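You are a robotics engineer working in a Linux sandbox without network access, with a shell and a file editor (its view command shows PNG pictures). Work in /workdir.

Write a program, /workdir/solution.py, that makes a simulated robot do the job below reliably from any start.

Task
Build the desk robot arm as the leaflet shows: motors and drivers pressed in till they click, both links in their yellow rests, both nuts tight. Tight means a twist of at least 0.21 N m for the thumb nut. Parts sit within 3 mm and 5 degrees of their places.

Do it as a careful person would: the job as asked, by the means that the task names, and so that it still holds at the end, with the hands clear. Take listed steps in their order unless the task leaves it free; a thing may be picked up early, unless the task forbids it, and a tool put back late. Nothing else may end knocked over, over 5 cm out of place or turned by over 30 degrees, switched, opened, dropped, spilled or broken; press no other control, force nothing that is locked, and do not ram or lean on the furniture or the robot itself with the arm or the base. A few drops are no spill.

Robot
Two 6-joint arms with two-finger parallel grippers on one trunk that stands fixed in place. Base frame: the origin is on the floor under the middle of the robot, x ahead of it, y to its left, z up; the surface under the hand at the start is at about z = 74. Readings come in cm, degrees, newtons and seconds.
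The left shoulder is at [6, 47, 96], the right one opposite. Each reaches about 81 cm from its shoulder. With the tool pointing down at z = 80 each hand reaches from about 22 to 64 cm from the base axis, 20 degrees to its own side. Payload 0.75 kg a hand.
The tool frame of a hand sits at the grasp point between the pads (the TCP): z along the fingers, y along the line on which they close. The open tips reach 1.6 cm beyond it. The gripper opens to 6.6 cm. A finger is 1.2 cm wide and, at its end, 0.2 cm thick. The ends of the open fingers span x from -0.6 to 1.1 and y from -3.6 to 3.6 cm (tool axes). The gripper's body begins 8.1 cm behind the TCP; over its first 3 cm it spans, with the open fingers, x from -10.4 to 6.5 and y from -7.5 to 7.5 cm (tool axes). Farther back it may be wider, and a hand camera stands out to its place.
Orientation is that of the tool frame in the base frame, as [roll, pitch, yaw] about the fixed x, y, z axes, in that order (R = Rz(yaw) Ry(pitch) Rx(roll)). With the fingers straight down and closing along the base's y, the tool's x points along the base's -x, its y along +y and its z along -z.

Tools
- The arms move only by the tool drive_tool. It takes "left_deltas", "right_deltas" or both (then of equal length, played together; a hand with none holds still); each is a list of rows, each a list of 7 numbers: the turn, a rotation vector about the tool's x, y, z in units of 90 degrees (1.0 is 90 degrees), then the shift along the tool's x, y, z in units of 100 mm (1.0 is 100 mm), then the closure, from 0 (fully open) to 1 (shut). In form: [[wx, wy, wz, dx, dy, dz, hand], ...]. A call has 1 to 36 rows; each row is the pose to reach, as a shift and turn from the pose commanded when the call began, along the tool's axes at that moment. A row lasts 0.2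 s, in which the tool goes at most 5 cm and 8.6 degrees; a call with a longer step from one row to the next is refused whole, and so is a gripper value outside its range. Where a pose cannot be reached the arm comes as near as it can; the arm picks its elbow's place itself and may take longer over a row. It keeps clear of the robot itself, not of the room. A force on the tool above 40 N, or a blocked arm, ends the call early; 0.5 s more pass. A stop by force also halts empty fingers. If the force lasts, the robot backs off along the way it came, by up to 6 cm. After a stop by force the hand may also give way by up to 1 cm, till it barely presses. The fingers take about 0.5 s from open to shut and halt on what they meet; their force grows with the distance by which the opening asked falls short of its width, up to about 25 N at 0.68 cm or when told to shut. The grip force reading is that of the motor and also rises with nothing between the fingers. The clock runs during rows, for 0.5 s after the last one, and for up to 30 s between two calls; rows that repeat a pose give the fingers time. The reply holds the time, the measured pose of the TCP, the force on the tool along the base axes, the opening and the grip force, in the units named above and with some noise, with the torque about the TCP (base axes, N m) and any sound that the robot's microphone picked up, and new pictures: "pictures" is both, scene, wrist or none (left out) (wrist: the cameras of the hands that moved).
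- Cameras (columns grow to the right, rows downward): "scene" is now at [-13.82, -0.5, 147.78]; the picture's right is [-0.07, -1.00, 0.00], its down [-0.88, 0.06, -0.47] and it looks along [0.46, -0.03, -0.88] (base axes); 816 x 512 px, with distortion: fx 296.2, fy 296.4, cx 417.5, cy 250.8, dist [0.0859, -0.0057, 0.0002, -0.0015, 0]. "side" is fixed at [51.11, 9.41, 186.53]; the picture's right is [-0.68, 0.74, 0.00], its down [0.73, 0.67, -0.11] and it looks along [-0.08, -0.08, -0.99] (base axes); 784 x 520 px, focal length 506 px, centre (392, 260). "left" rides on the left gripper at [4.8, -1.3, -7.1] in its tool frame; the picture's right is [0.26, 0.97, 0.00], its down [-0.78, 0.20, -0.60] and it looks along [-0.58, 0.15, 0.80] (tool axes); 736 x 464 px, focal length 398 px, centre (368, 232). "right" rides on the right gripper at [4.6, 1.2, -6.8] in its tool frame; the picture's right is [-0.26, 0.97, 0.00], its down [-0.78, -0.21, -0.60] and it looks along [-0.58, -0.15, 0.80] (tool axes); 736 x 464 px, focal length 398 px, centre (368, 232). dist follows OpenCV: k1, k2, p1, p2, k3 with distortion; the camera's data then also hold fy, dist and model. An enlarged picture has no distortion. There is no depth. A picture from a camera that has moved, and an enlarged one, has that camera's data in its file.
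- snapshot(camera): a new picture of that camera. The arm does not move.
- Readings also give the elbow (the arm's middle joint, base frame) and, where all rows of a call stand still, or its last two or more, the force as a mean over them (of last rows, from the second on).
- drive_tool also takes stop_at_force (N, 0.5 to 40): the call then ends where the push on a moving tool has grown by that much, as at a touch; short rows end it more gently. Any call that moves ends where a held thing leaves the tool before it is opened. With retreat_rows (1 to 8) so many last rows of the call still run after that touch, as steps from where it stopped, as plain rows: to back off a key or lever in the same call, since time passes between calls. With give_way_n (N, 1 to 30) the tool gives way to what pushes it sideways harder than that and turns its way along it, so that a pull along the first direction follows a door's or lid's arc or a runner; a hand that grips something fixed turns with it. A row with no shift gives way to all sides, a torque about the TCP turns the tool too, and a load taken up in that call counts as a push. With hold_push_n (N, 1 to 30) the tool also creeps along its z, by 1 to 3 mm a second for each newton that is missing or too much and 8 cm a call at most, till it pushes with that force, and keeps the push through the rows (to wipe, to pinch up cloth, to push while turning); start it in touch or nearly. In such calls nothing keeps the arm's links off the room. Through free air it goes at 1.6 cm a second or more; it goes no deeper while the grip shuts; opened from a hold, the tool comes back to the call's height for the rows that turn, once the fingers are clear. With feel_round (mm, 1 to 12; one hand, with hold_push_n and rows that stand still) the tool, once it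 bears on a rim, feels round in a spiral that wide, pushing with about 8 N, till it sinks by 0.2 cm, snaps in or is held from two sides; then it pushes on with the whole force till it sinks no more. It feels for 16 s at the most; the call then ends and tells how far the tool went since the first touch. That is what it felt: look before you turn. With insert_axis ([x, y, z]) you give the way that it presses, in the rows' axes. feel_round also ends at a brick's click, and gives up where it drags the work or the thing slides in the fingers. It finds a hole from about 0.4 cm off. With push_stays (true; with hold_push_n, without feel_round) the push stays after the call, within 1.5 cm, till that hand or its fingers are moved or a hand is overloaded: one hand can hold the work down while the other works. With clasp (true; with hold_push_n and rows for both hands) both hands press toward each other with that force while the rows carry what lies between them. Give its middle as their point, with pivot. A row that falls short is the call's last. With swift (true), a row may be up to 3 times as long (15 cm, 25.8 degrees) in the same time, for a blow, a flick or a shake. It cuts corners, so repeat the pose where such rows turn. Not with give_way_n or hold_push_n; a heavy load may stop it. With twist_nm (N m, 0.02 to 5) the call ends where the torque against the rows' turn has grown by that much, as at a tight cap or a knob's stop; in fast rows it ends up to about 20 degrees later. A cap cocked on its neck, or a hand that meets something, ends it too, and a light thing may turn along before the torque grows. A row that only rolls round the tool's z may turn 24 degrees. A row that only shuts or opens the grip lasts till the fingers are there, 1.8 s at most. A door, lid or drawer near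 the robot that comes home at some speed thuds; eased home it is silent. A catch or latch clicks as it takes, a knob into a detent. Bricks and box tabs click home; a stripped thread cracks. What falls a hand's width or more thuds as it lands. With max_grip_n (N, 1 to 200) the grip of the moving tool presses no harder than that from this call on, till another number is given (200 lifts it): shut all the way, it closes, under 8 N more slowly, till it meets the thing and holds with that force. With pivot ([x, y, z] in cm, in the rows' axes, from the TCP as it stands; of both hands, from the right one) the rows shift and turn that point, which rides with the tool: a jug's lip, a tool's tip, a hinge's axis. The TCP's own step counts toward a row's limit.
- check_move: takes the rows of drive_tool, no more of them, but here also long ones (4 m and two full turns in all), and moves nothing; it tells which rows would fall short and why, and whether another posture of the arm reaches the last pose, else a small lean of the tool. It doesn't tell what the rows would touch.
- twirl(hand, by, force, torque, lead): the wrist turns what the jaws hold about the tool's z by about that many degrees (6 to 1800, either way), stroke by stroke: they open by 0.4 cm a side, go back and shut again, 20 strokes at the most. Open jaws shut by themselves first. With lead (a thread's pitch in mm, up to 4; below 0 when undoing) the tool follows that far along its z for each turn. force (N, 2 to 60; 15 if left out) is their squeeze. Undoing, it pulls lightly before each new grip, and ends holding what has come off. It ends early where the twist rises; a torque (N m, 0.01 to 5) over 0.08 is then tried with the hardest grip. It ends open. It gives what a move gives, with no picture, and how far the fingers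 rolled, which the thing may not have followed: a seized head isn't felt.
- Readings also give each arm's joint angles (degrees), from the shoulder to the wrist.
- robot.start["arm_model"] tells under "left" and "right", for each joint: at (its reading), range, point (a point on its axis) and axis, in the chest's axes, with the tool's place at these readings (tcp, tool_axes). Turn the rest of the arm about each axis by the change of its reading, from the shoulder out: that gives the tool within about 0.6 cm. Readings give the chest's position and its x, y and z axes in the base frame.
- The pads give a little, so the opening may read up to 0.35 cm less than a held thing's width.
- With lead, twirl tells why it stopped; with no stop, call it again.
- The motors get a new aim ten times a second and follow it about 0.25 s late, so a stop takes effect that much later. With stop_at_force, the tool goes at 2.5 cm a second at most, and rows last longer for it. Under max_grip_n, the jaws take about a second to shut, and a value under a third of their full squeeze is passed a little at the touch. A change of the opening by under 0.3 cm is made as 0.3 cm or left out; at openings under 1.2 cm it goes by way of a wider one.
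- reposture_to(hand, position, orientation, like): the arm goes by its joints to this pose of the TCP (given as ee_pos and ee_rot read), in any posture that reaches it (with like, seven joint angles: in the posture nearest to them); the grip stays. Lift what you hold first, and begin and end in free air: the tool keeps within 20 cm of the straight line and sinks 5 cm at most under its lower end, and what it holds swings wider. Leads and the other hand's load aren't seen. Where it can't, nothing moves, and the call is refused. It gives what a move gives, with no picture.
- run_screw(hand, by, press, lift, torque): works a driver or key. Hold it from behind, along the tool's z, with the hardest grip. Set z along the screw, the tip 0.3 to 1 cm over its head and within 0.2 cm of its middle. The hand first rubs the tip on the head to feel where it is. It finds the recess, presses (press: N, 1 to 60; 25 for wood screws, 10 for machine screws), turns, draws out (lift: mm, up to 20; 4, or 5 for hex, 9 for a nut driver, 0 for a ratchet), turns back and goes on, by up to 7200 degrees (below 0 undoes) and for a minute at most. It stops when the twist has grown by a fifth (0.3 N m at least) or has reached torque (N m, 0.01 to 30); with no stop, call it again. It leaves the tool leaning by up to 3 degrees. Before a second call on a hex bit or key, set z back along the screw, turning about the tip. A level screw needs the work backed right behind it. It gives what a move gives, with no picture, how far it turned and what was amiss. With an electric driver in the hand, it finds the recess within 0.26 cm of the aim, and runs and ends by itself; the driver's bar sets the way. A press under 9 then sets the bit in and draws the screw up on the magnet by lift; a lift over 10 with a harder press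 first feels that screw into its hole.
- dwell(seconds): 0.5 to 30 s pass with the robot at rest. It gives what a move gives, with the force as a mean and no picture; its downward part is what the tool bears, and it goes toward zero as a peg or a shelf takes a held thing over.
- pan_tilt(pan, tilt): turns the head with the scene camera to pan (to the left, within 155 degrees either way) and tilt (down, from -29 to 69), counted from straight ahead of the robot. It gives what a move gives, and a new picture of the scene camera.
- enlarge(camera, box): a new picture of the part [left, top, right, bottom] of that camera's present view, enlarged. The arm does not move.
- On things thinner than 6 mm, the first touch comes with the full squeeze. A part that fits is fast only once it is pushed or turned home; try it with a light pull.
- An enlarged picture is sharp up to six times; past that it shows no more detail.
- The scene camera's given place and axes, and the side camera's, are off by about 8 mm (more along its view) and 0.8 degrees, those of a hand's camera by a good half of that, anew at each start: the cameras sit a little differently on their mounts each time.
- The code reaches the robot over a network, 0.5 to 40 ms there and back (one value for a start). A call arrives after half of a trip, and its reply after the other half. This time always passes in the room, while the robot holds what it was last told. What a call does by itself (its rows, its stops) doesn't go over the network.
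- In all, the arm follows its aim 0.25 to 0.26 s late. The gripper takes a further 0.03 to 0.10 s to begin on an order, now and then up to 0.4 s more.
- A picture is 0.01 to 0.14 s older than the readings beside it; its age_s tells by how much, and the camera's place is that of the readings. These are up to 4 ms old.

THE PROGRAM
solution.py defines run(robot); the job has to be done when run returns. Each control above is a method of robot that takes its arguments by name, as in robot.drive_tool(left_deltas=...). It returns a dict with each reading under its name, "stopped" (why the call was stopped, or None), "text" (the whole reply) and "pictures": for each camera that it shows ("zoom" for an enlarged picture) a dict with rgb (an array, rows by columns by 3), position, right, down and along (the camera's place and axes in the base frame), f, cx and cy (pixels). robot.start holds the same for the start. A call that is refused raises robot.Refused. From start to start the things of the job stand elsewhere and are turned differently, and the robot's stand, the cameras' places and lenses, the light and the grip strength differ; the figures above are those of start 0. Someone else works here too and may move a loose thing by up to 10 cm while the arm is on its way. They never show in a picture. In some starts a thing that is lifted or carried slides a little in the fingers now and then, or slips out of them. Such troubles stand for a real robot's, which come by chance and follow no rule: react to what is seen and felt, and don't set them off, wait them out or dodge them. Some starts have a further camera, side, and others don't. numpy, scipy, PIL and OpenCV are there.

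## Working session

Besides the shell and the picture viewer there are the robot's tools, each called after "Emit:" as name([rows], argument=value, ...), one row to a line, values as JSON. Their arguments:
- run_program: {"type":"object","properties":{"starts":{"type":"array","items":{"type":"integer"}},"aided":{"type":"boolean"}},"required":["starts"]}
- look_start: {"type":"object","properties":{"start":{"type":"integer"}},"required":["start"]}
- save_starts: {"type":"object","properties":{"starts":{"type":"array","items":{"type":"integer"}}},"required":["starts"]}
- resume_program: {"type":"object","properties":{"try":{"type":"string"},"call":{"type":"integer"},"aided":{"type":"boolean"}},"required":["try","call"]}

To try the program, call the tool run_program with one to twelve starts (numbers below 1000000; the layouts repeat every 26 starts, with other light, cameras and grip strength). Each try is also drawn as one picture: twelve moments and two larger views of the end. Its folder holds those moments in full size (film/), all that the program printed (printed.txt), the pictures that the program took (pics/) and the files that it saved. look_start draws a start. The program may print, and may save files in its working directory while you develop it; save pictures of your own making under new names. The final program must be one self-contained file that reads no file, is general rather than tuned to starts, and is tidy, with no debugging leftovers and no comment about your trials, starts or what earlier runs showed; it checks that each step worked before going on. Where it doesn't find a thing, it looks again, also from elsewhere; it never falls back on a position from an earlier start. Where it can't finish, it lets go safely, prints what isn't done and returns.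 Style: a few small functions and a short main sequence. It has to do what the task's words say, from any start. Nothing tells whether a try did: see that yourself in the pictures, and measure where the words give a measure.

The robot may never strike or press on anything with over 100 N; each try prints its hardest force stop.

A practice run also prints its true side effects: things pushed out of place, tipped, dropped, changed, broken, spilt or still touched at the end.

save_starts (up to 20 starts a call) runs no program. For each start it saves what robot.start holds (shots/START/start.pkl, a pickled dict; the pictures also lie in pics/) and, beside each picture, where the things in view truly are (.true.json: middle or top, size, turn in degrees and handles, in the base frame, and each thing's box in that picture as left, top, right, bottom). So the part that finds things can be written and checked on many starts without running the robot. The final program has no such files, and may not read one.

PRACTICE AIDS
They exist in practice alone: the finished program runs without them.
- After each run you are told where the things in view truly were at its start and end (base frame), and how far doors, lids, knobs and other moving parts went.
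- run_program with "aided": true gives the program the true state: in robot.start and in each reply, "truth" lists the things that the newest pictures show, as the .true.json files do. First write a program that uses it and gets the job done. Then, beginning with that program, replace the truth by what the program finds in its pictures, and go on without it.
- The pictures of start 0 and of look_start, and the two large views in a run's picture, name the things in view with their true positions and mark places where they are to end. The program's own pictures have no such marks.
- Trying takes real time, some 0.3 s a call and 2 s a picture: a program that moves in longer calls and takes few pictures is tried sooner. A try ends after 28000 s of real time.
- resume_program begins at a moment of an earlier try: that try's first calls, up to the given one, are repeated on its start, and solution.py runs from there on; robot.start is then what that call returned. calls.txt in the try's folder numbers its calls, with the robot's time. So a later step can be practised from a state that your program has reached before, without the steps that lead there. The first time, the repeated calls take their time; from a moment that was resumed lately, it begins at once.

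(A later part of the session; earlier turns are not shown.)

```bash
cd /workdir; sed -n 800,1230p solution.py
```

```text
Thing = namedtuple("Thing", "kind pose")


def overview(robot):
    """The whole table as one sharp view, put together from enlarged pieces of the head camera's picture."""
    whole = robot.pan_tilt(pan=0, tilt=49)["pictures"]["scene"]
    rgb, focal, centre = np.zeros((900, 2100, 3), np.uint8), 1150, np.array([1050, 420])
    half = whole["f"] * np.array([0.35, 0.22])
    for aim in ((-0.5, -0.13), (0.5, -0.13), (0, -0.13), (-0.6, 0.17), (0.6, 0.17), (0, 0.17)):
        middle = np.clip(whole["f"] * np.array(aim) + (whole["cx"], whole["cy"]), half, whole["rgb"].shape[1::-1] - half)
        piece = robot.enlarge(camera="scene", box=[*map(int, middle - half), *map(int, middle + half)])["pictures"]["zoom"]
        scale = focal / piece["f"]
        shift = centre - scale * np.array([piece["cx"], piece["cy"]]) + (scale - 1) / 2
        cv2.warpAffine(piece["rgb"], np.c_[scale * np.eye(2), shift], (2100, 900), rgb, cv2.INTER_CUBIC, cv2.BORDER_TRANSPARENT)
    return View({"rgb": rgb, "f": focal, "cx": centre[0], "cy": centre[1]}, camera_pose(piece))


def read_table(view):
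    """The view's colours relative to the bare table's, and the outline of the table in the view."""
    small = cv2.resize(view.rgb, None, fx=0.1, fy=0.1, interpolation=cv2.INTER_AREA)
    v, u = np.mgrid[-1:1:small.shape[0] * 1j, -1:1:small.shape[1] * 1j]
    terms = np.dstack([u ** i * v ** j for i in range(3) for j in range(3 - i)])
    middle = (abs(u) < 0.45) & (abs(v - 0.15) < 0.3)
    plain = np.median(small[middle], axis=0)
    for _ in range(8):
        labels = cv2.connectedComponents((abs(small / plain - 1).max(2) < 0.1).astype(np.uint8), connectivity=4)[1]
        bare = labels == 1 + np.bincount(labels[middle], minlength=2)[1:].argmax()
        plain = np.maximum(terms @ np.linalg.lstsq(terms[bare], small[bare], rcond=None)[0], 40).astype(np.float32)
    colours = cv2.cvtColor(view.smooth / cv2.resize(plain, view.mask.shape[::-1]), cv2.COLOR_RGB2HSV)
    colours[..., 0] = (colours[..., 0] + 30) % 360 - 30
    return colours, cv2.convexHull(np.argwhere(bare)[:, ::-1] * 10 + 5)[:, 0]


def on_table(view, pixels):
    rays = np.c_[(pixels - view.centre) / view.focal, np.ones(len(pixels))] @ view.camera[:3, :3].T
    return view.camera[:3, 3] + rays * (TABLE - view.camera[2, 3]) / rays[:, 2:]


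def scatter(corners, n, evenness):
    return np.random.default_rng(0).dirichlet(np.full(len(corners), evenness), n) @ corners


def likely_places(view, shade, kind):
    """Poses on the table in which the thing would fill a patch of its colour, with their scores."""
    body = max(kind.shape.lumps, key=lambda lump: np.ptp(lump[:, :2], axis=0).min())
    middle, extent = body.mean(0) * [1, 1, 0], np.ptp(body[:, :2], axis=0)
    inside, rim, step = scatter(body - middle, 60, 2 / len(body)), Shape(), 0.3 + extent.max() / 50
    rim.loop(rect(*(extent + 4 * step), 0), 2 * step)
    spots = np.mgrid[18:86:step, -72:72:step, TABLE:TABLE + 1].reshape(3, -1).T
    spots = spots[sample(cv2.blur(shade, (21, 21)), view.project(spots + body[:, 2].mean() * UP))[:, 0] > 0.12]
    places = []
    for yaw in np.arange(-kind.period / 2, kind.period / 2, min(kind.period / 3, 15, 100 / extent.max())) if len(spots) else ():
        T = pose(yaw=yaw)
        front = rim.edges[apply(T, rim.edges[:, 3:6])[:, 1] < 0.3, :3]
        filled, spilt = (sample(shade, view.project(spots[:, None] + apply(T, p))).mean((1, 2)) for p in (inside, front))
        match = filled - 0.6 * spilt
        for _ in range(3):
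            best = spots[match.argmax()]
            places.append((match.max(), pose(best) @ T @ pose(-middle)))
            match = match * (np.linalg.norm(spots - best, axis=1) > 0.7 * extent.max())
    return sorted(places, key=lambda place: -place[0])[:24]


def shade_of(view, colours, outline, kind):
    """Where the uncovered part of the table has the colour of this kind."""
    shade = np.any([cv2.inRange(colours, *span) for span in kind.colours], axis=0) & (view.mask == 0)
    return cv2.blur(shade * cv2.fillConvexPoly(np.zeros(shade.shape, np.float32), outline, 1), (5, 5))


def search(view, colours, outline, kind, hints=()):
    """The pose of the likeliest upright thing of this kind, or None."""
    places = likely_places(view, shade_of(view, colours, outline, kind), kind)
    places = [(match, *slide(view, kind.shape, T, 14)) for match, T in places + [(0.9, T) for T in hints] if match > 0.3]
    spread = (1, 1, 1, 0.8, 0.8, 8) if kind.name == "base" else (1, 1, 0.1, 0.3, 0.3, 8)
    fits = [(match, refine([view], kind.shape, T, spread, level(T), (8, 5, 3, 2, 2)))
            for match, _, T in sorted(places, key=lambda place: -place[0] - 2 * place[1])[:8]]
    fits = [(match / 2 + fit.share, fit.pose) for match, fit in fits if match > 0.45 and fit.share > 0.55]
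    return max(fits, key=lambda found: found[0], default=(0, None))[1]


def attitudes(kind):
    """The kinds as which a part may lie on the table."""
    return [kind] * (kind is not ROD) + [other for other in FALLEN if other.name == kind.name]


def patches(view, colours, outline, kind):
    """The likeliest spots where a part of this kind may lie, whichever way up."""
    shade, spots = shade_of(view, colours, outline, kind), []
    for match, T in sorted((place for state in attitudes(kind) for place in likely_places(view, shade, state)), key=lambda place: -place[0]):
        if match > 0.2 and all(np.linalg.norm(T[:3, 3] - spot) > 4 for spot in spots):
            spots.append(T[:3, 3])
    return spots[:4]


def lying_spread(kind):
    return 1, 1, 0.1, 0.4, 5 if kind.fall else 0.4, 8


def identify(view, kind, spot):
    """How a part of this kind lies near the spot in a close view: its kind and pose, or None."""
    found = []
    for state in attitudes(kind):
        yaws = np.arange(0, state.period, min(40 / np.ptp(state.shape.edges[:, 0]), state.period / 2, 12))
        for _, T in sorted((slide(view, state.shape, pose(spot, yaw), 42, 2, 3) for yaw in yaws), key=lambda start: -start[0])[:5]:
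            fit = refine([view], state.shape, view.lowered(T), lying_spread(state))
            found.append((fit.share, state, level(fit.pose)))
    share, state, T = max(found, key=lambda option: option[0])
    return Thing(state, T) if share > 0.55 else None


# ---------------------------------------------------------------- planning

class Terrain:
    """The heights of all that stands on the table, widened by four margins."""

    MARGINS = (0.2, 0.4, 0.8, 2.4)

    def __init__(self, shape):
        heights = np.full((500, 800), TABLE, np.float32)
        for lump in sorted(shape.lumps, key=lambda lump: lump[:, 2].max()):
            cv2.fillConvexPoly(heights, cv2.convexHull(self.cells(lump)[:, ::-1].copy()), float(lump[:, 2].max()))
        discs = [cv2.getStructuringElement(cv2.MORPH_ELLIPSE, (round(10 * margin) + 1,) * 2) for margin in self.MARGINS]
        self.maps = np.array([cv2.dilate(heights, disc) + 0.6 * margin for disc, margin in zip(discs, self.MARGINS)])

    def cells(self, points):
        return np.clip(5 * points[:, :2] + (0.5, 400.5), 0, (499, 799)).astype(np.int32)

    def gaps(self, points, margins=3):
        row, column = self.cells(points).T
        return points[:, 2] - self.maps[np.minimum(margins, 3), row, column]


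def outposts(shape, n=90):
    """Points on the corners, edges and faces of a shape."""
    return np.vstack([np.r_[lump, scatter(lump, n, 1.2 / len(lump))] for lump in shape.lumps])


@cache
def hand_points(opening):
    """Points on the hand, and for each the number of the margin that it has to keep."""
    points = np.r_[outposts(fingers(opening)), hand_body()]
    return points, np.digitize(-points[:, 2], (1.0, 5.9))


def forearm_points(arm, T):
    q = arm.inverse(T)
    wrist, back = T[:3, 3] - arm.hand * T[:3, 2], -(turn(UP, q[0]) @ turn(Y, q[1] + q[2]))[:, 2]
    return wrist + np.arange(0, 24, 1.5)[:, None] * back - 3.5 * UP


def grasp_of(grip, lean):
    """The tool's pose in the frame of the thing that it holds."""
    return grip.frame @ upright(UP * 0.5 * abs(np.sin(lean * RAD)), 0, lean) @ pose((-0.3, 0, -1.62))


BACK = pose((0, 0, -5))
Hold = namedtuple("Hold", "cost arm grip lean pose")


def holds(terrain, arm, kind, T, spare, rise=1.5, spin=0, least=0):
    """All ways in which the arm can hold the thing at T, open by spare, back away, and raise or spin it, with the least leeway."""
    for grip in kind.grips:
        points, margins = hand_points(min(grip.width + spare, 6.6))
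        for lean, yaw in product(kind.leans, np.arange(0, 360, kind.period)):
            alike, grasp = T @ pose(yaw=yaw), grasp_of(grip, lean)
            tool = alike @ grasp
            if arm.leeway(tool) < least:
                continue
            near = [tool, tool @ pose((0, 0, -2))] + [alike @ pose(yaw=turned) @ grasp for turned in (-spin, spin) if spin]
            near += [alike @ grasp_of(grip, lean + part * grip.swing) for part in (1 / 3, 2 / 3, 1) if grip.swing]
            leeway = min(map(arm.leeway, near + [tool @ BACK, pose(UP * rise) @ tool]))
            if leeway < least or terrain.gaps(forearm_points(arm, tool)).min() < 0:
                continue
            if all(terrain.gaps(apply(P, points), margins).min() > 0 for P in near):
                crowding = np.clip(-terrain.gaps(apply(tool, points), margins + 1), 0, 1).sum()
                askew = abs(wrap(yaw_of(alike @ grip.frame) - bearing_to(arm, T[:3, 3])))
                strain = max(8 - leeway, 0) + max(45 - arm.inverse(tool)[2], 0) / 7
                yield Hold(abs(lean) / 4 + strain + min(crowding / 2, 12) + askew / 40 + grip.risk, arm, grip, lean, alike)


def cheapest(options):
    """The best of these holds for each arm, grip and lean."""
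    ranked = sorted(options, key=lambda hold: -hold.cost)
    return {(hold.arm.side, id(hold.grip), hold.lean): hold for hold in ranked}


def pair(takes, gives):
    """The cost of the best way to take a thing and give it up in one and the same hold, and these two holds."""
    return min(((takes[key].cost + gives[key].cost, takes[key], gives[key]) for key in takes.keys() & gives.keys()),
               key=lambda found: found[0], default=(np.inf, None, None))


def travel(arm, terrain, goal):
    """Go to the goal over all that lies between, no higher than needed."""
    points = hand_points(arm.opening)[0]
    if arm.load:
        points = np.r_[points, apply(arm.load.pose, outposts(arm.load.kind.shape))]
    path = [arm.tool] + arm.sweep(arm.tool, goal, 2.2 if arm.load else 3.0)
    needs = np.array([-terrain.gaps(np.r_[apply(T, points), forearm_points(arm, T)]).min() for T in path])
    apart = np.maximum(abs(np.arange(len(path))[:, None] - np.arange(len(path))) - 1, 0)
    lifts = np.maximum((needs - 1.2 * apart).max(1), 0)
    path = [arm.within_reach(pose(UP * lift) @ T) for T, lift in zip(path, lifts)]
    if lifts[0] > 0.1:
        arm.move(path[0])
    arm.follow(path[1:])
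    if lifts[-1] > 0.1:
        arm.move(goal, 1.2)


# ---------------------------------------------------------------- what the robot knows

Load = namedtuple("Load", "kind grip pose")
SEARCH_ORDER = (UPPER_LINK, FOREARM, BUSH, CUP, NUT, DRIVER, SMALL_GEAR, LARGE_GEAR, TALL_MOTOR, SHORT_MOTOR, BEARING)


class Bench:
    """The arms, the base with the parts built onto it (in its own frame), and the other things on the table."""

    def __init__(self, robot):
        self.robot = robot
        self.arms = [Arm(robot, side) for side in ("left", "right")]
        self.base = self.eye = self.table = self.block_back = None
        self.built, self.things, self.bases, self.sightings = {}, [], [], []
        self.doubtful, self.failed = set(), []

    @property
    def time(self):
        return max(arm.reply["t"] for arm in self.arms)

    def seat(self, name):
        step = STEPS[name]
        return self.base @ self.built.get(step.parent, np.eye(4)) @ step.seat

    def lying(self, kind):
        return [thing for thing in self.things if thing.kind.name == kind.name]

    def assembly(self, root="base"):
        """The shape of all that is built, in the frame of root. Only root and what rides on it keep their edges."""
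        back, riders = inv(self.built.get(root, np.eye(4))), {root}
        shape = Shape().join(BASE.shape, back, root == "base")
        for name, T in self.built.items():
            riders |= {name} if STEPS[name].parent in riders else set()
            shape.join(STEPS[name].kind.shape, back @ T, name in riders)
        return shape

    def terrain(self, without=()):
        shape = Shape().join(slab(18.5, 130, 9.5), pose((9.25, 0, TABLE)))
        if self.base is not None:
            shape.join(self.assembly(), self.base, edges=False)
        for kind, T in self.things:
            if kind not in without:
                shape.join(kind.shape, T, edges=False)
        return Terrain(shape)

    def park(self, *arms):
        for arm in arms:
            side = np.sign(arm.shoulder[1])
            goal = upright((30, 52 * side, 104), 12 * side)
            if arm.miss(goal) > 5:
                travel(arm, self.terrain(), goal)

    def clear_for(self, arm):
        self.park(*(other for other in self.arms if other is not arm))

    def survey(self, trusted=False):
        """Find everything with the head camera. Where the base's pose is trusted, it corrects that camera's."""
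        self.park(*self.arms)
        view = overview(self.robot)
        view.camera = view.camera if self.eye is None else self.eye
        colours, outline = read_table(view)
        seen = search(view, colours, outline, BASE._replace(shape=self.assembly()), [] if self.base is None else [self.base])
        if seen is None:
            raise Mishap("the base is not to be seen")
        self.base = self.base if trusted else view.lowered(seen)
        view.camera = self.base @ inv(seen) @ view.camera
        self.eye = view.camera if trusted else self.eye
        self.table, self.things = on_table(view, outline)[:, :2].astype(np.float32), []
        self.find_missing(view, colours, outline)

    def missing(self, kind):
        wanted = [LEAFLET, BLOCK] + [step.kind for name, step in STEPS.items() if name not in self.built]
        return sum(other is kind for other in wanted) - len(self.lying(kind))

    def add(self, view, thing):
        self.things.append(thing)
        view.cover(thing.kind.shape, thing.pose, 3)

    def find_missing(self, view, colours, outline):
        """Find in this view what is not yet known. Kinds of which one may have fallen get a close look."""
        view.cover(self.assembly(), self.base, 3)
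        for kind, T in self.things:
            view.cover(kind.shape, T, 3)
        doubtful = [kind for kind in (*SEARCH_ORDER, ROD) if kind.name in self.doubtful and any(state.fall for state in attitudes(kind))]
        for kind in (LEAFLET, BLOCK, *SEARCH_ORDER):
            for _ in range(self.missing(kind) * (kind not in doubtful)):
                T = search(view, colours, outline, kind)
                if T is not None:
                    self.add(view, Thing(kind, T))
                    if kind is BLOCK and self.missing(ROD):
                        self.add(view, Thing(ROD, T @ pose(0.4 * UP)))
        for kind in doubtful:
            self.look_closely(kind, patches(view, colours, outline, kind))

    def look_closely(self, kind, spots):
        for spot in spots:
            if self.missing(kind) or any(thing.kind is ROD for thing in self.lying(kind)):
                arm = min(self.arms, key=lambda arm: np.linalg.norm(spot - arm.shoulder))
                self.clear_for(arm)
                arm.grip(6.6)
                travel(arm, self.terrain(), viewpoint(arm, spot, 0, 0, 21))
                thing = identify(arm.look(), kind, spot)
                if thing and all(np.linalg.norm(thing.pose[:3, 3] - other.pose[:3, 3]) > 1.5 for other in self.lying(kind)):
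                    self.things = [other for other in self.things if not other.kind is kind is ROD] + [thing]
        if not self.missing(kind) and not any(thing.kind.fall for thing in self.lying(kind)):
            self.doubtful.discard(kind.name)

    def look_around(self, kind):
        """Search for a thing that the head does not see, with the hands' cameras and from several sides."""
        for (spot, roll), arm in product((((60, 33), -35), ((55, 12), 0), ((45, 40), 50)), self.arms[::-1]):
            if not self.lying(kind):
                side = np.sign(arm.shoulder[1])
                self.clear_for(arm)
                travel(arm, self.terrain(), viewpoint(arm, np.array([spot[0], spot[1] * side, TABLE]), roll * side, 0, 32))
                view = arm.look()
                self.find_missing(view, *read_table(view))

    def sight(self, view, part="base"):
        """Correct the base's pose from a hand's view. Gives the pose in which that view shows a part on it."""
        shape = self.assembly()
        guesses = self.base, view.lowered(slide(view, shape, self.base, 24)[1])
        fit = max((refine([view], shape, level(T), (0.5, 0.5, 0.02, 0.1, 0.1, 2), reaches=(5, 3, 2, 2)) for T in guesses),
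                  key=lambda fit: fit.share)
        if fit.share < 0.3 and fit.count > 80:
            raise Mishap("the base is not where it was")
        self.base = fit.pose if fit.share > 0.3 else self.base
        if part == "base":
            return self.base
        fit = refine([view], self.assembly(part), self.base @ self.built[part], (0.05, 0.05, 0.02, 0.1, 0.1, 0.5), reaches=(5, 3, 2, 2))
        return fit.pose if fit.share > 0.35 else self.base @ self.built[part]


# ---------------------------------------------------------------- taking and setting down

def take(bench, thing, hold):
    """Look at the thing on the way in, grip it and lift it clear. Gives the pose in which it stood."""
    arm, kind, grasp, T = hold.arm, thing.kind, grasp_of(hold.grip, hold.lean), hold.pose
    shape = KNOB if kind is ROD else kind.shape
    bench.clear_for(arm)
    arm.grip(hold.grip.width + 2.2)
    travel(arm, bench.terrain(), T @ grasp @ BACK)
    for reach, onward in ((40, pose((0, 0, -2))), (16, np.eye(4))):
        view = arm.look()
        fit = refine([view], shape, slide(view, shape, T, reach)[1], lying_spread(kind), level(T, hold.pose[2, 3]))
        if fit.share < 0.45:
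            raise Mishap(f"the {kind.name} is not where it was")
        T = level(fit.pose, fit.pose[2, 3])
        arm.move(T @ grasp @ onward, 1.0)
    arm.settle(T @ grasp)
    arm.grip(0)
    if abs(arm.opening - hold.grip.width + 0.1) > 0.5:
        raise Mishap(f"the fingers did not close on the {kind.name} as they should")
    held = inv(arm.tool) @ T
    arm.load = Load(kind, hold.grip, pose(-Y * (held @ hold.grip.frame)[1, 3]) @ held)
    bench.things = [other for other in bench.things if other is not thing and not (kind is BLOCK and other.kind is ROD)]
    arm.move(pose(UP * clearing(kind)) @ arm.tool, 0.8)
    return T


def clearing(kind):
    """How far a thing has to rise to be free of what it stands in."""
    return 3.6 if kind is ROD else 1.2


def sight_load(arm):
    """Find how the held thing sits in the fingers. The view comes back with that thing covered."""
    kind, grip, held = arm.load
    view, shape = arm.look(), Shape().join(kind.shape, inv(grip.frame))
    guess = arm.tool @ held @ grip.frame
    starts = [slide(view, shape, guess @ pose(axes=turn(Y, tilt)), 30)[1]
              for tilt in (-30, -21, -14, -9, -6, -4, -2, 0, 2, 4, 6, 9, 14, 21, 30)]
    fit = max((refine([view], shape, T, (0.3, 0.05, 0.2, 0.7, 10, 2), guess, (6, 4, 3, 2, 2)) for T in [guess] + starts),
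              key=lambda fit: fit.share * np.sqrt(fit.count) / (1 + np.linalg.norm(untwist(inv(guess) @ fit.pose) * np.repeat([0.3, 1], 3))))
    if fit.share > 0.4:
        arm.load = Load(kind, grip, inv(arm.tool) @ fit.pose @ inv(grip.frame))
    view.cover(kind.shape, arm.tool @ arm.load.pose)
    return view


def let_go(arm):
    """Ease off, open the fingers and back away. Gives the pose in which the thing was left."""
    arm.press(4)
    load, arm.load = arm.load, None
    T = arm.tool @ load.pose
    arm.grip(load.grip.width + 1.0)
    arm.move(arm.tool @ pose((0, 0, -2)), 0.7)
    arm.move(arm.tool @ pose((0, 0, -3)))
    return T


def set_down(bench, arm, T):
    kind = arm.load.kind
    travel(arm, bench.terrain(), pose(UP * (clearing(kind) + 0.3)) @ T @ inv(arm.load.pose))
    sight_load(arm)
    for hop in HOPS * (kind is ROD):
        if land(arm, pose(0.09 * np.r_[hop, 0]) @ T, 2.55):
            break
    arm.move(pose(-0.15 * UP) @ T @ inv(arm.load.pose), 0.5, touching=True)
    bench.things.append(Thing(kind, level(let_go(arm), T[2, 3])))


def crowds(points, shape, T, gap):
    """Whether one of the points comes within gap of the shape."""
    local = apply(inv(T), points)
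    return any(((local @ faces[:, :3].T + faces[:, 3]).max(1) < gap).any() for faces in shape.faces)


def free_poses(bench, terrain, kind, spot, swept):
    """The poses, about this spot, in which the thing would lie on the table well away from all else."""
    points = outposts(kind.shape, 30)
    middle = (points.min(0) + points.max(0)) / 2 * [1, 1, 0]
    for yaw in np.arange(0, kind.period, 30):
        T = pose(spot, yaw) @ pose(-middle)
        around = apply(T, points + unit((points - middle) * [1, 1, 0])) * [1, 1, 0] + (TABLE + 1.5) * UP
        inside = min(cv2.pointPolygonTest(bench.table, tuple(map(float, p[:2])), True) for p in around[::4])
        if inside > 2 and terrain.gaps(around).min() > 0 and not crowds(swept, kind.shape, T, 3):
            yield T


def ways_to_take(terrain, arms, thing, least=0, among=None):
    """The best holds on a thing; if asked, only those whose arm, grip and lean are among the given ones."""
    kinds = [(arm, thing.kind) for arm in arms] if among is None else [
```

```bash
cd /workdir; sed -n 1230,1707p solution.py
```

```text
    kinds = [(arm, thing.kind) for arm in arms] if among is None else [
        (hold.arm, thing.kind._replace(grips=[hold.grip], leans=[hold.lean])) for hold in among.values()]
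    return cheapest(hold for arm, kind in kinds for hold in holds(terrain, arm, kind, thing.pose, 2.2, clearing(thing.kind), 0, least))


def plan_shift(bench, thing, onward=None, swept=np.zeros((0, 3))):
    """The cost and the two holds for moving the thing to a free spot: off the swept points, and handy for an onward hold."""
    terrain, best, tried = bench.terrain(without=[ROD] * (thing.kind is BLOCK)), (np.inf, None, None), 0
    takes = ways_to_take(terrain, bench.arms, thing)
    takers, givers = ({hold.arm for hold in options.values()} for options in (takes, onward or takes))

    def remoteness(spot):
        return sum(max(min(np.linalg.norm((spot - arm.shoulder)[:2]) for arm in arms) - near, 0)
                   for arms, near in ((takers, 62 if thing.kind is BLOCK else 52), (givers, 52))) + 0.1 * np.linalg.norm(spot - thing.pose[:3, 3])

    for spot in sorted(np.mgrid[27:63:3, -57:58:3, TABLE:TABLE + 1].reshape(3, -1).T, key=remoteness) if takes else ():
        for T in free_poses(bench, terrain, thing.kind, spot, swept):
            laid = Thing(thing.kind, T)
            again = ways_to_take(terrain, givers, Thing(ROD, T @ pose(0.4 * UP)) if thing.kind is BLOCK and onward else laid, 4, onward)
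            cost, first, second = pair(takes, ways_to_take(terrain, takers, laid, 2, takes) if again else {})
            cost += pair(again, onward or again)[0] + 0.05 * np.linalg.norm(spot - thing.pose[:3, 3])
            best = min(best, (cost, first, second), key=lambda found: found[0])
            tried += min(30 / thing.kind.period, 1)
        if tried > (12 if best[1] else 80):
            break
    return best


def carry(bench, thing, hold, deliver):
    """Take the thing and deliver it. If that fails with the thing still in hand, it goes back where it was."""
    arm, T = hold.arm, hold.pose
    try:
        T = take(bench, thing, hold)
        deliver()
    except Mishap:
        bench.doubtful.add(thing.kind.name)
        if arm.load and arm.opening > arm.load.grip.width - 0.7:
            set_down(bench, arm, T)
        raise


def shift(bench, thing, first, second):
    carry(bench, thing, first, lambda: set_down(bench, first.arm, second.pose))


def clear_away(bench, swept, gap, spared=None):
    """Move one of the loose parts that come within gap of these points to a free spot. Whether there was one to move."""
    for thing in bench.things:
        if thing is not spared and thing.kind in SEARCH_ORDER + FALLEN and crowds(swept, thing.kind.shape, thing.pose, gap):
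            _, first, second = plan_shift(bench, thing, swept=swept)
            if first:
                shift(bench, thing, first, second)
                return True
    return False


def stand_up(bench, hold):
    """Turn the fallen part that is in the hand upright, a quarter turn at a time, on the spot."""
    arm, (kind, grip, held) = hold.arm, hold.arm.load
    T, swing = level(arm.tool @ held), np.linspace(0, grip.swing, 7)
    for angle in range(kind.fall.angle - 90, -45, -90):
        fall = kind.fall._replace(angle=angle)
        placed = T @ resting(fall) @ inv(resting(kind.fall))
        arm.move(pose(UP * 1.5) @ arm.tool, 1.2)
        arm.move(pose(UP * 1.5) @ placed @ inv(arm.load.pose))
        arm.move(pose(-0.15 * UP) @ placed @ inv(arm.load.pose), 0.5, touching=True)
        if angle > 45:
            arm.load, grip = None, grip._replace(frame=level(grip.frame, grip_height(fall)))
            arm.grip(grip.width + 0.8)
            arm.follow([T @ grasp_of(grip, hold.lean + part) for part in swing[::-1]])
            arm.settle(T @ grasp_of(grip, hold.lean))
            arm.grip(0)
            arm.load = Load(kind, kind.grips[2 + (grip.swing < 0)], inv(arm.tool) @ placed)
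    let_go(arm)
    bench.doubtful.add(kind.name)
    bench.survey()


# ---------------------------------------------------------------- drawing the base within reach

def drag_hold(bench, terrain, arm, handle, path):
    """The hold on a handle of the base that gets farthest along the path: how far, the grip, and the tool's pose on the base."""
    options = []
    for hold in holds(terrain, arm, handle[0], bench.base @ handle[1], 2.0):
        grasp = inv(bench.base) @ hold.pose @ grasp_of(hold.grip, hold.lean)
        reach = next((i for i, T in enumerate(path) if arm.leeway(T @ grasp) < 0), len(path))
        options.append((hold.cost + 2 * hold.grip.width - reach, reach, arm, hold.grip, grasp))
    return min(options, key=lambda option: option[0], default=(0, 0))[1:]


def plan_drag(bench, goal):
    """The base's path and the holds for it: one for each arm, or at first one alone on the end that is out of reach."""
    terrain, path = bench.terrain(without=SEARCH_ORDER + FALLEN), bench.arms[0].line(bench.base, goal, 0.5)
    handles = sorted(HANDLES, key=lambda handle: -(bench.base @ handle[1])[1, 3])
    team = [drag_hold(bench, terrain, arm, handle, path) for arm, handle in zip(bench.arms, handles)]
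    weak = int(team[1][0] < team[0][0])
    if team[weak][0] < min(4, len(path)):
        path = path[:16]
        team = [drag_hold(bench, terrain, bench.arms[1 - weak], handles[weak], path)]
    if team[0][0] == 0:
        raise Mishap("the base is out of reach")
    return path[:min(member[0] for member in team)], [member[1:] for member in team]


def swept_points(bench, path, team):
    points = np.vstack([np.mgrid[-15:15.1:1.5, -7:7.1:1.4, 1:2].reshape(3, -1).T]
                       + [apply(grasp @ back, hand_points(6)[0][::2]) for _, _, grasp in team for back in (np.eye(4), BACK)])
    return np.vstack([apply(T, points) for T in [bench.base, *path[::-3]]])


def drag(bench, path, team):
    for arm, grip, grasp in team:
        arm.grip(grip.width + 2.0)
        travel(arm, bench.terrain(), bench.base @ grasp @ BACK)
        with suppress(Mishap):
            bench.sight(arm.look())
        arm.move(bench.base @ grasp, 1.2)
        arm.settle(bench.base @ grasp)
        arm.grip(0)
        if arm.opening < 0.5:
            raise Mishap("the fingers did not close on the base")
    arms = [member[0] for member in team]
    for first in range(0, len(path), 16):
        plans = [arm.rows([pose(-0.2 * UP) @ T @ grasp for T in path[first:first + 16]]) for arm, _, grasp in team]
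        n = max(len(rows) for rows, _ in plans)
        deltas = {arm.side + "_deltas": rows + rows[-1:] * (n - len(rows)) for arm, (rows, _) in zip(arms, plans)}
        reply = bench.robot.drive_tool(**deltas, pictures="none")
        for arm, (_, aim) in zip(arms, plans):
            arm.read(reply)
            arm.slack, arm.lead = np.zeros((2, 6)) if reply["stopped"] else (arm.slack, aim - arm.joints)
        if reply["stopped"]:
            break
    arm, _, grasp = max(team, key=lambda member: member[0].opening - member[1].width)
    bench.base = level(arm.tool @ inv(grasp))
    for arm in arms:
        arm.press(0)
    for arm, grip, _ in team:
        arm.grip(grip.width + 2.0)
        arm.move(arm.tool @ BACK, 1.2)


def draw_near(bench):
    """Clear the way and draw the base to where both arms can work on it from above."""
    way = np.sign(yaw_of(bench.base))
    for _ in range(24):
        goal = pose((max(36, bench.table[:, 0].min() + 8.5), -7 - 5 * way, TABLE), 90 * way)
        if np.linalg.norm(bench.base[:2, 3] - goal[:2, 3]) < 2 and abs(yaw_of(inv(goal) @ bench.base)) < 8:
            return
        path, team = plan_drag(bench, goal)
        swept = swept_points(bench, bench.arms[0].line(bench.base, goal, 0.5), team)
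        if not clear_away(bench, swept, 1.5):
            bench.park(*bench.arms)
            drag(bench, path, team)
            bench.survey()
    raise Mishap("the base does not come near")


# ---------------------------------------------------------------- putting parts in

# Where to aim, try after try, in steps of 0.9 mm: along the camera's view, in which it judges least well, and across it.
HOPS = ((0, 0), (0, 0), (1, 0), (-1, 0), (0, 1), (0, -1), (0, 0), (2, 0), (-2, 0), (1, 1), (-1, -1), (1, -1), (-1, 1))


def offset(arm, T):
    """Where the held part is, counted from T."""
    return (arm.tool @ arm.load.pose)[:3, 3] - T[:3, 3]


def hold_over(arm, T, height, pace=0.7, **options):
    arm.move(pose(UP * height) @ T @ inv(arm.load.pose), pace, **options)


def land(arm, T, entry):
    """Steer the held part softly down past the height of its seat's entry. Whether it has gone in."""
    hold_over(arm, T, entry + 1.0)
    hold_over(arm, T, entry + 0.6)
    arm.lead_through([np.r_[0, arm.PLAY[1], 0, arm.lead[3:]]])
    aim = offset(arm, T)[2]
    for tried in range(16):
        held, (*aside, height) = arm.tool @ arm.load.pose, offset(arm, T)
        if height < entry - 0.27 or height > aim + (0.25 if arm.reply[arm.side + "_wrist_force"][2] > 6 else 0.55):
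            break
        aim = aim - 0.2 if np.hypot(*aside) < 0.05 + 0.012 * tried or aim < entry + 0.1 else max(aim - 0.15, entry + 0.2)
        arm.nudge(held[:3, 3], [*(-0.6 * np.array(aside)), min(aim - height, 0)], wrap(yaw_of(T) - yaw_of(held)))
    return offset(arm, T)[2] < entry - 0.2 and np.linalg.norm(offset(arm, T)[:2]) < 0.4


def thread(arm, T):
    """Slide the held part down to T, jiggling it where it catches. Whether it got there."""
    aim, jiggles = offset(arm, T)[2], 0
    for _ in range(36):
        height = offset(arm, T)[2]
        if height < 0.25:
            return True
        if height > aim + 0.5:
            if jiggles == 3:
                break
            arm.press(10, 4, 4)
            arm.press(3)
            aim = offset(arm, T)[2]
            jiggles = jiggles + 1 if aim < height - 0.1 else 3
        aim = aim - 0.45
        hold_over(arm, T, aim, 0.4, touching=True)
    return offset(arm, T)[2] < 0.45


def mesh(arm, T):
    """The large gear's hexagon cannot be seen: try it tooth by tooth. Whether it went down."""
    for turned in (0, 15, 30, -15) * 2:
        if offset(arm, T)[2] < 1:
            arm.press(0)
            hold_over(arm, pose(offset(arm, T) * [1, 1, 0]) @ T, 1.4, touching=True)
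        T = pose(T[:3, 3], yaw_of(T) + turned)
        hold_over(arm, T, 1.4, touching=True)
        if thread(arm, T):
            return True
        T = T @ pose(yaw=-turned)
    return False


def press_home(arm, clicks):
    for force in (14, 22, 30, 35) if clicks else (12, 20):
        if not (clicks and arm.clicked):
            arm.press(force)
    arm.press(4)


def regrip(arm, grip, place, back):
    """Open, turn the wrist back, line the hand up with the nut at this place and close again."""
    arm.grip(grip.width + 1.0)
    for parts in (2, 1):
        arm.roll((max(arm.joints[5] - back, -150) - arm.joints[5]) / parts)
    grasp = grasp_of(grip, 0)
    arm.settle(pose(place, yaw_of(arm.tool @ inv(grasp))) @ grasp, 0.25)
    arm.grip(0)
    return abs(arm.opening - grip.width + 0.1) < 0.35


def screw(arm, T):
    """Run the nut down its post in strokes of the wrist and tighten it in several grips. Whether it is tight."""
    load, arm.load, seated, tight = arm.load, None, False, 0
    for stroke in range(20):
        if stroke and not regrip(arm, load.grip, T[:3, 3] + UP * max(0.9 - 0.13 * stroke, 0), 20 if seated else 290):
            continue
        if not seated:
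            arm.press(7)
        for parts in (2, 1):
            if not seated:
                arm.roll((135 - arm.joints[5]) / parts, twist_nm=0.15)
                seated = bool(arm.reply["stopped"])
        if seated:
            twists = [arm.roll(2) for _ in range(7)]
            twist_nm = sorted(twists)[-2]
            seated, tight = twist_nm > 0.16, tight + (twist_nm > 0.25) + (twist_nm > 0.33)
        arm.press(2)
        if tight >= 3:
            break
    arm.load = load
    return tight > 0


def in_place(T, seat):
    error = inv(seat) @ T
    return np.linalg.norm(error[:2, 3]) < 0.6 and abs(error[2, 3]) < 0.3 and lean_of(error) < 5


def put_in(bench, name, arm, T):
    """One try at putting the held part in at T. Whether it is home."""
    step, arm.clicked = STEPS[name], False
    if not land(arm, T, step.entry):
        return False
    if step.kind is NUT:
        if not screw(arm, T):
            print(f"Not done: the {name} does not feel tight.")
        return True
    if step.entry > 1 and not (mesh if step.kind is LARGE_GEAR else thread)(arm, T):
        return False
    clicks = step.kind in (DRIVER, TALL_MOTOR, SHORT_MOTOR)
    press_home(arm, clicks)
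    seat = bench.sight(sight_load(arm), step.parent) @ step.seat
    placed = in_place(arm.tool @ arm.load.pose, seat)
    return arm.clicked if clicks else placed


def check_part(bench, name, arm):
    """Look whether the part has stayed in its seat."""
    view = arm.look()
    with suppress(Mishap):
        bench.sight(view)
    T = bench.base @ bench.built[name]
    fit = refine([view], bench.assembly(name), T, (0.15, 0.15, 0.2, 1.5, 1.5, 3), reaches=(8, 6, 4, 3, 2, 2))
    if fit.share < 0.25:
        del bench.built[name]
        raise Mishap(f"the {name} has not stayed in its seat")


def insert(bench, name, hold):
    """Bring the held part over its seat, line it up by sight and put it in."""
    arm, step = hold.arm, STEPS[name]
    alike, T = level(inv(bench.seat(name)) @ hold.pose, 0), hold.pose
    travel(arm, bench.terrain(), pose(UP * (step.entry + 1.3)) @ T @ inv(arm.load.pose))
    for hop in HOPS:
        T = bench.sight(sight_load(arm), step.parent) @ step.seat @ alike
        swung = lean_of(grasp_of(hold.grip, hold.lean) @ arm.load.pose)
        if swung > (28 if step.kind is ROD else 14) or swung > 5 and arm.leeway(pose(UP * step.entry) @ T @ inv(arm.load.pose)) < 6:
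            break
        ahead = unit((arm.tool @ arm.mount)[:3, 2] * [1, 1, 0])
        if put_in(bench, name, arm, pose(0.09 * (hop[0] * ahead + hop[1] * np.cross(UP, ahead))) @ T):
            let_go(arm)
            bench.built[name] = bench.built.get(step.parent, np.eye(4)) @ step.seat
            return check_part(bench, name, arm)
        arm.press(0)
        hold_over(arm, T, step.entry + 1.3, touching=True)
    bench.failed.append((name, arm, hold.lean))
    raise Mishap(f"the {name} does not go in")


# ---------------------------------------------------------------- the job

def ways_to_give(bench, name, leans=None):
    """The best holds for putting a part in. Fine steering wants an upright hand, a well bent elbow and much of the base in view."""
    step, terrain, shape = STEPS[name], bench.terrain(), Shape().join(bench.assembly(), bench.base)
    marks = shape.edges[~shape.hides(apply(bench.seat(name), UP * (step.entry + 11)), shape.edges[:, :3]), :3]
    leans = leans or ((0,) if step.kind is NUT else step.kind.leans)
    kind = step.kind._replace(grips=[grip for grip in step.kind.grips if not grip.risk], leans=leans)

    def rated(hold):
        tool = pose(UP * step.entry) @ hold.pose @ grasp_of(hold.grip, hold.lean)
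        x, y, z = apply(inv(pose(1.3 * UP) @ tool @ hold.arm.mount), marks).T
        shown, elbow = np.sum((abs(x) < 0.9 * z) & (abs(y + 0.28 * z) < 0.28 * z)), hold.arm.inverse(tool)[2]
        awkward = 2 * max(abs(hold.lean) - 16, 0) + max(40 - elbow, 0) * 0.8 + max(150 - shown, 0) / 10
        return hold._replace(cost=hold.cost + awkward + 15 * bench.failed.count((name, hold.arm, hold.lean)))

    return cheapest(rated(hold) for arm in bench.arms
                    for hold in holds(terrain, arm, kind, bench.seat(name), 1.0, step.entry + 1.3, 30 * (step.kind is LARGE_GEAR)))


def move_block(bench, onward=None):
    """Set the block with the rod aside, away from all other things, and remember the way back."""
    if not bench.lying(BLOCK):
        raise Mishap("the block is not to be seen")
    block = bench.lying(BLOCK)[0]
    swept = np.vstack([ring(r, TABLE + 1, 12, thing.pose[:2, 3]) for thing in bench.things for r in (4, 9)])
    _, first, second = plan_shift(bench, block, onward, swept)
    if not first:
        raise Mishap("there is no way to move the block")
    bench.block_back = bench.block_back or first
    shift(bench, block, first, second)
    bench.survey()


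def put_block_back(bench):
    free_hands(bench)
    bench.look_around(BLOCK)
    for block in bench.lying(BLOCK):
        home = bench.block_back
        takes = ways_to_take(bench.terrain(without=[ROD]), [home.arm], block)
        _, first, second = pair(takes, cheapest([home]))
        if not first:
            raise Mishap("there is no way to put the block back")
        shift(bench, block, first, second)
        bench.block_back = None


def plan_fetch(bench, things, gives, bearable):
    """The best next move: its cost and two holds, the thing, and whether it is the last move or one to a handier spot."""
    terrain, kind = bench.terrain(), things[0].kind
    plans = [(*pair(ways_to_take(terrain, bench.arms, thing, among=gives), gives), thing, True) for thing in things]
    giver = min(gives.values(), key=lambda hold: hold.cost).arm
    anyhow = cheapest(Hold(0, giver, grip, lean, None) for grip in kind.grips for lean in kind.leans)
    if kind is not ROD and all(plan[0] > bearable for plan in plans):
        plans += [(*plan_shift(bench, thing, gives), thing, False) for thing in things]
    if kind is not ROD and not any(plan[1] for plan in plans):
        plans += [(*plan_shift(bench, thing, anyhow), thing, False) for thing in things if not ways_to_take(terrain, [giver], thing)]
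    return min(plans, key=lambda plan: plan[0])


def fetch(bench, kind, ways, deliver):
    """Take a thing of this kind, by way of handier spots if need be, in one of the ways in which it can be delivered."""
    for moves in range(7):
        things, gives = [thing for thing in bench.things if thing.kind is kind], ways()
        if not things or not gives:
            break
        for excess in (15, np.inf):
            least = min(hold.cost for hold in gives.values())
            good = {key: hold for key, hold in gives.items() if hold.cost < least + excess}
            _, first, second, thing, last = plan_fetch(bench, things, good, 1000 if moves else 24)
            if first:
                break
        if first and last:
            return carry(bench, thing, first, lambda: deliver(second))
        if first:
            shift(bench, thing, first, second)
        elif kind is ROD:
            move_block(bench, gives)
        elif not any(clear_away(bench, apply(thing.pose, outposts(kind.shape)), gap, thing) for gap in (1.5, 4)):
            if bench.block_back:
                break
            move_block(bench)
    raise Mishap(f"there is no way to fetch the {kind.name}")


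def insert_fallen_rod(bench, kind):
    """The rod cannot be stood up on the table, so it goes in as it is picked up: held aslant."""
    gives = {hold.arm: hold for hold in ways_to_give(bench, "rod", [SWINGS[-90] - kind.fall.angle]).values()}

    def deliver(hold):
        hold.arm.load = Load(ROD, ROD.grips[0], hold.arm.load.pose @ resting(kind.fall) @ pose(yaw=180))
        insert(bench, "rod", gives[hold.arm])

    fetch(bench, kind, lambda: cheapest(Hold(0, arm, kind.grips[1], SWINGS[-90], None) for arm in gives), deliver)


def build_on(bench, name):
    """Find a part for this step, stand it up if it has fallen, and put it in its seat."""
    kind = STEPS[name].kind
    for _ in range(4):
        bench.look_around(kind)
        states = [thing.kind for thing in bench.lying(kind)]
        if not states:
            bench.doubtful.add(kind.name)
            raise Mishap(f"the {name} is not to be seen")
        if kind in states:
            return fetch(bench, kind, lambda: ways_to_give(bench, name), lambda hold: insert(bench, name, hold))
        if kind is ROD:
            return insert_fallen_rod(bench, states[0])
        turns = cheapest(Hold(0, arm, grip, SWINGS[grip.swing], None) for arm in bench.arms for grip in states[0].grips if grip.swing)
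        fetch(bench, states[0], lambda: turns, lambda hold: stand_up(bench, hold))
    raise Mishap(f"the {name} does not stand up")


def get_ready(bench):
    bench.survey()
    calibrate(bench, FAR_VIEWS)


def free_hands(bench):
    for arm in bench.arms:
        arm.load = None
        if arm.closure == 1:
            arm.press(0)
            arm.grip(arm.opening + 1.5)
            arm.move(arm.tool @ BACK, 1.2, touching=True)


def persist(bench, work, *arguments):
    """Do the work. After a mishap or a fit that breaks down, free the hands, look anew and try again, for up to 15 minutes."""
    begun = bench.time
    for attempt in range(7):
        if bench.time > begun + 900:
            break
        try:
            if attempt:
                free_hands(bench)
                bench.survey()
            return work(bench, *arguments)
        except (Mishap, ValueError, bench.robot.Refused) as mishap:
            print("Trying again:", mishap)
    raise Mishap("too many tries")


def run(robot):
    bench = Bench(robot)
    with suppress(Mishap):
        persist(bench, get_ready)
        persist(bench, draw_near)
        persist(bench, calibrate, NEAR_VIEWS)
        for name in STEPS:
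            persist(bench, build_on, name)
    if bench.block_back:
        with suppress(Mishap):
            persist(bench, put_block_back)
    with suppress(Mishap, robot.Refused):
        free_hands(bench)
        bench.park(*bench.arms)
    undone = [name for name in STEPS if name not in bench.built] + ["putting the block back"] * bool(bench.block_back)
    if undone:
        print("Not done:", ", ".join(undone))
```

```bash
cd /workdir; ls runs | tail -15; d=$(ls -d runs/*037*521* 2>/dev/null || ls -d runs/037/* ); echo $d; cat dev/ed.py; cat dev/build.py; ls src
```

```text
036_start274
036_start278
036_start281
036_start282
036_start284
037_start520
037_start521
037_start522
037_start523
037_start528
037_start532
037_start535
037_start540
037_start544
037_start545
runs/037_start521
def sub(f,a,b):
    f='/workdir/'+f if '/' in f else __import__('glob').glob('/workdir/src/%s_*.py'%f)[0]
    s=open(f).read(); assert s.count(a)==1,(f,s.count(a),a); open(f,'w').write(s.replace(a,b))
def cut(f,start,end,new):
    f='/workdir/'+f if '/' in f else __import__('glob').glob('/workdir/src/%s_*.py'%f)[0]
    s=open(f).read(); i=s.index(start); j=s.index(end,i+1) if end else len(s); open(f,'w').write(s[:i]+new+s[j:])
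"""build.py            final program;  build.py EXP [LAST] [RESUME pickle]  experiment"""
import sys,glob,re
parts=[open(f).read().strip('\n') for f in sorted(glob.glob('/workdir/src/*.py'))]
text='\n\n\n'.join(parts)+'\n'
if len(sys.argv)>1:
    text=text.replace('\ndef run(robot)','\ndef run_final(robot)').replace('print("Trying again:", mishap)','print("again:", mishap); note("AGAIN", mishap)')
    text+='\n\n'.join(open(f'/workdir/exp/{n}.py').read() for n in ('common',sys.argv[1]))
    a=sys.argv[2:]+['','']; text=text.replace('@LAST@',a[0]).replace('@RESUME@',a[1])
else:
    text=''.join(l for l in text.splitlines(True) if '# DBG' not in l)
open('/workdir/solution.py','w').write(text)
a_geom.py
b_edges.py
c_models.py
d_arm.py
e_calib.py
f_find.py
g_plan.py
h_bench.py
i_hands.py
j_build.py
```

```bash
cd /workdir; for d in runs/037_* runs/036_*; do echo $d $(tail -1 $d/calls.txt | cut -c1-60) pics $(ls $d/pics | grep -c png) $(stat -c %y $d/calls.txt | cut -c12-19) $(ls -t $d/pics/* | tail -1 | xargs stat -c %y | cut -c12-19); done; echo; for p in $(ls runs | cut -c1-3 | sort -u); do n=$(ls -d runs/${p}_* | wc -l); f=$(ls -d runs/${p}_* | head -1); echo $p n=$n end=$(stat -c %y $f | cut -c6-19) last=$(for d in runs/${p}_*; do tail -1 $d/calls.txt 2>/dev/null| cut -c1-22; done | tr '\n' '|' | cut -c1-110); done
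```

```text
runs/037_start520 1224 1587.0 s drive_tool pics 189 00:00:00 00:00:00
runs/037_start521 747 1016.7 s drive_tool pics 179 00:00:00 00:00:00
runs/037_start522 1377 1740.0 s drive_tool pics 205 00:00:00 00:00:00
runs/037_start523 1160 1543.1 s drive_tool pics 182 00:00:00 00:00:00
runs/037_start528 1514 1897.8 s drive_tool pics 202 00:00:00 00:00:00
runs/037_start532 1368 1850.4 s drive_tool pics 190 00:00:00 00:00:00
runs/037_start535 1299 1684.0 s drive_tool pics 196 00:00:00 00:00:00
runs/037_start540 1541 2037.2 s drive_tool pics 212 00:00:00 00:00:00
runs/037_start544 500 713.4 s drive_tool pics 147 00:00:00 00:00:00
runs/037_start545 1149 1504.6 s drive_tool pics 171 00:00:00 00:00:00
runs/036_start262 1229 1639.5 s drive_tool pics 181 00:00:00 00:00:00
runs/036_start265 1301 1614.0 s drive_tool pics 201 00:00:00 00:00:00
runs/036_start266 1259 1563.0 s drive_tool pics 174 00:00:00 00:00:00
runs/036_start267 2232 2587.1 s drive_tool pics 295 00:00:00 00:00:00
runs/036_start269 1361 1724.5 s drive_tool pics 204 00:00:00 00:00:00
runs/036_start270 1386 1767.2 s drive_tool pics 189 00:00:00 00:00:00
runs/036_start271 1127 1442.2 s drive_tool pics 188 00:00:00 00:00:00
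runs/036_start274 1298 1619.4 s drive_tool pics 194 00:00:00 00:00:00
runs/036_start278 1227 1520.0 s drive_tool pics 180 00:00:00 00:00:00
runs/036_start281 1226 1521.8 s drive_tool pics 165 00:00:00 00:00:00
runs/036_start282 1577 2108.4 s drive_tool pics 270 00:00:00 00:00:00
runs/036_start284 1025 1386.2 s drive_tool pics 226 00:00:00 00:00:00

003 n=1 end=12-23 20:52:48 last=4 4.1 s enlarge|
004 n=1 end=12-23 20:54:22 last=6 8.0 s drive_tool|
005 n=1 end=12-23 20:55:42 last=9 5.0 s enlarge|
006 n=1 end=12-23 20:56:53 last=9 4.5 s enlarge|
007 n=1 end=12-23 20:59:14 last=18 17.9 s snapshot|
008 n=1 end=12-23 21:02:55 last=38 42.0 s enlarge|
009 n=2 end=12-23 21:06:32 last=34 97.1 s drive_tool|34 100.9 s drive_tool|
010 n=1 end=12-23 21:12:59 last=83 113.7 s dwell|
011 n=4 end=12-23 21:24:02 last=92 129.5 s drive_tool|92 127.5 s drive_tool|92 129.8 s drive_tool|92 128.0 s drive_tool|
012 n=2 end=12-23 21:32:24 last=4 10.2 s snapshot|4 10.4 s snapshot|
013 n=1 end=12-23 21:34:59 last=54 92.7 s drive_tool|
014 n=2 end=12-23 21:38:36 last=34 70.8 s enlarge|41 79.3 s drive_tool|
015 n=2 end=12-23 21:46:26 last=291 408.4 s drive_tool|
016 n=4 end=12-24 05:38:46 last=139 217.0 s drive_tool|139 231.9 s drive_tool|143 231.9 s drive_tool|149 245.5 s drive_tool|
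017 n=4 end=12-24 05:48:57 last=67 107.2 s drive_tool|73 112.0 s drive_tool|69 109.8 s drive_tool|79 123.8 s drive_tool|
018 n=10 end=12-24 06:00:19 last=99 146.2 s drive_tool|97 140.0 s drive_tool|98 147.9 s drive_tool|103 141.5 s drive_tool|97 141.4 s drive_tool
019 n=4 end=12-24 06:35:06 last=421 544.9 s drive_tool|442 579.2 s drive_tool|364 452.8 s drive_tool|424 532.8 s drive_tool|
020 n=1 end=12-24 06:44:26 last=222 299.8 s drive_tool|
021 n=4 end=12-24 07:05:39 last=457 593.8 s enlarge|799 1024.7 s enlarge|813 993.5 s enlarge|820 959.6 s enlarge|
022 n=1 end=12-24 07:47:40 last=674 1015.7 s drive_too|
023 n=1 end=12-24 08:23:32 last=1117 1263.8 s enlarge|
024 n=1 end=12-24 08:32:55 last=851 926.2 s drive_tool|
025 n=1 end=12-24 08:54:36 last=1115 1170.0 s drive_to|
026 n=12 end=12-24 09:04:18 last=9 8.0 s enlarge|9 8.1 s enlarge|9 8.1 s enlarge|9 8.2 s enlarge|9 7.8 s enlarge|9 7.6 s enlarge|9 7.8 s enlarg
027 n=8 end=12-24 09:48:42 last=931 1089.7 s enlarge|1908 2042.5 s drive_to|1234 1824.9 s drive_to|1876 2182.8 s drive_to|562 705.8 s drive_to
028 n=2 end=12-24 10:21:48 last=28 24.5 s dwell|28 24.1 s dwell|
029 n=1 end=12-24 10:23:17 last=24 23.5 s drive_tool|
030 n=1 end=12-24 11:34:08 last=1877 2005.5 s dwell|
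031 n=1 end=12-24 11:41:46 last=1974 2108.9 s drive_to|
032 n=6 end=12-24 12:45:58 last=1275 1677.9 s drive_to|1274 1655.7 s drive_to|1521 1808.2 s drive_to|1154 1470.1 s drive_to|1290 1651.8 s driv
033 n=1 end=12-24 13:27:17 last=656 945.5 s dwell|
034 n=2 end=12-24 14:32:00 last=1486 1991.4 s drive_to|1315 1850.7 s drive_to|
035 n=12 end=12-24 15:30:31 last=1169 1515.7 s drive_to|1624 2134.2 s drive_to|1118 1497.3 s drive_to|1218 1574.3 s drive_to|1225 1659.0 s driv
036 n=12 end=12-24 17:16:28 last=1229 1639.5 s drive_to|1301 1614.0 s drive_to|1259 1563.0 s drive_to|2232 2587.1 s drive_to|1361 1724.5 s driv
037 n=10 end=12-24 18:53:07 last=1224 1587.0 s drive_to|747 1016.7 s drive_too|1377 1740.0 s drive_to|1160 1543.1 s drive_to|1514 1897.8 s driv
```

```bash
cd /workdir; ls runs/037_start520 runs/037_start520/film; cat dev/t_nuts.py; timeout 60 python3 dev/t_nuts.py 037
```

```text
runs/037_start520:
calls.txt
film
film.png
pics
printed.txt
solution.py

runs/037_start520/film:
00_0s.png
01_50s.png
02_103s.png
03_167s.png
04_259s.png
05_387s.png
06_574s.png
07_713s.png
08_855s.png
09_1052s.png
10_1302s.png
11_1587s.png
exec(open('/workdir/dev/lib.py').read())
num=lambda f:int(os.path.basename(f).split('_')[0])
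ims=[];labels=[]
for d in sorted(glob.glob('runs/%s_*'%sys.argv[1])):
    files=sorted(glob.glob(d+'/pics/*_right.png')+glob.glob(d+'/pics/*_left.png'),key=num)
    gaps=sorted(range(1,len(files)),key=lambda i:num(files[i-1])-num(files[i]))[:4]
    for i in sorted(gaps):
        p=load_pic(files[i]); v=View(p,camera_pose(p))
        hsv=cv2.cvtColor(np.asarray(p['rgb']),cv2.COLOR_RGB2HSV); m=((hsv[...,0]>15)&(hsv[...,0]<28)&(hsv[...,1]>120))[20:200,280:480]
        if m.sum()<1200 or num(files[i])-num(files[i-1])<60: continue
        ims.append(np.ascontiguousarray(p['rgb'][0:230,250:500][::-1,::-1])); labels.append('%s %d'%(d[-3:],num(files[i])))
tile(ims,6,size=(312,288),labels=labels)
```

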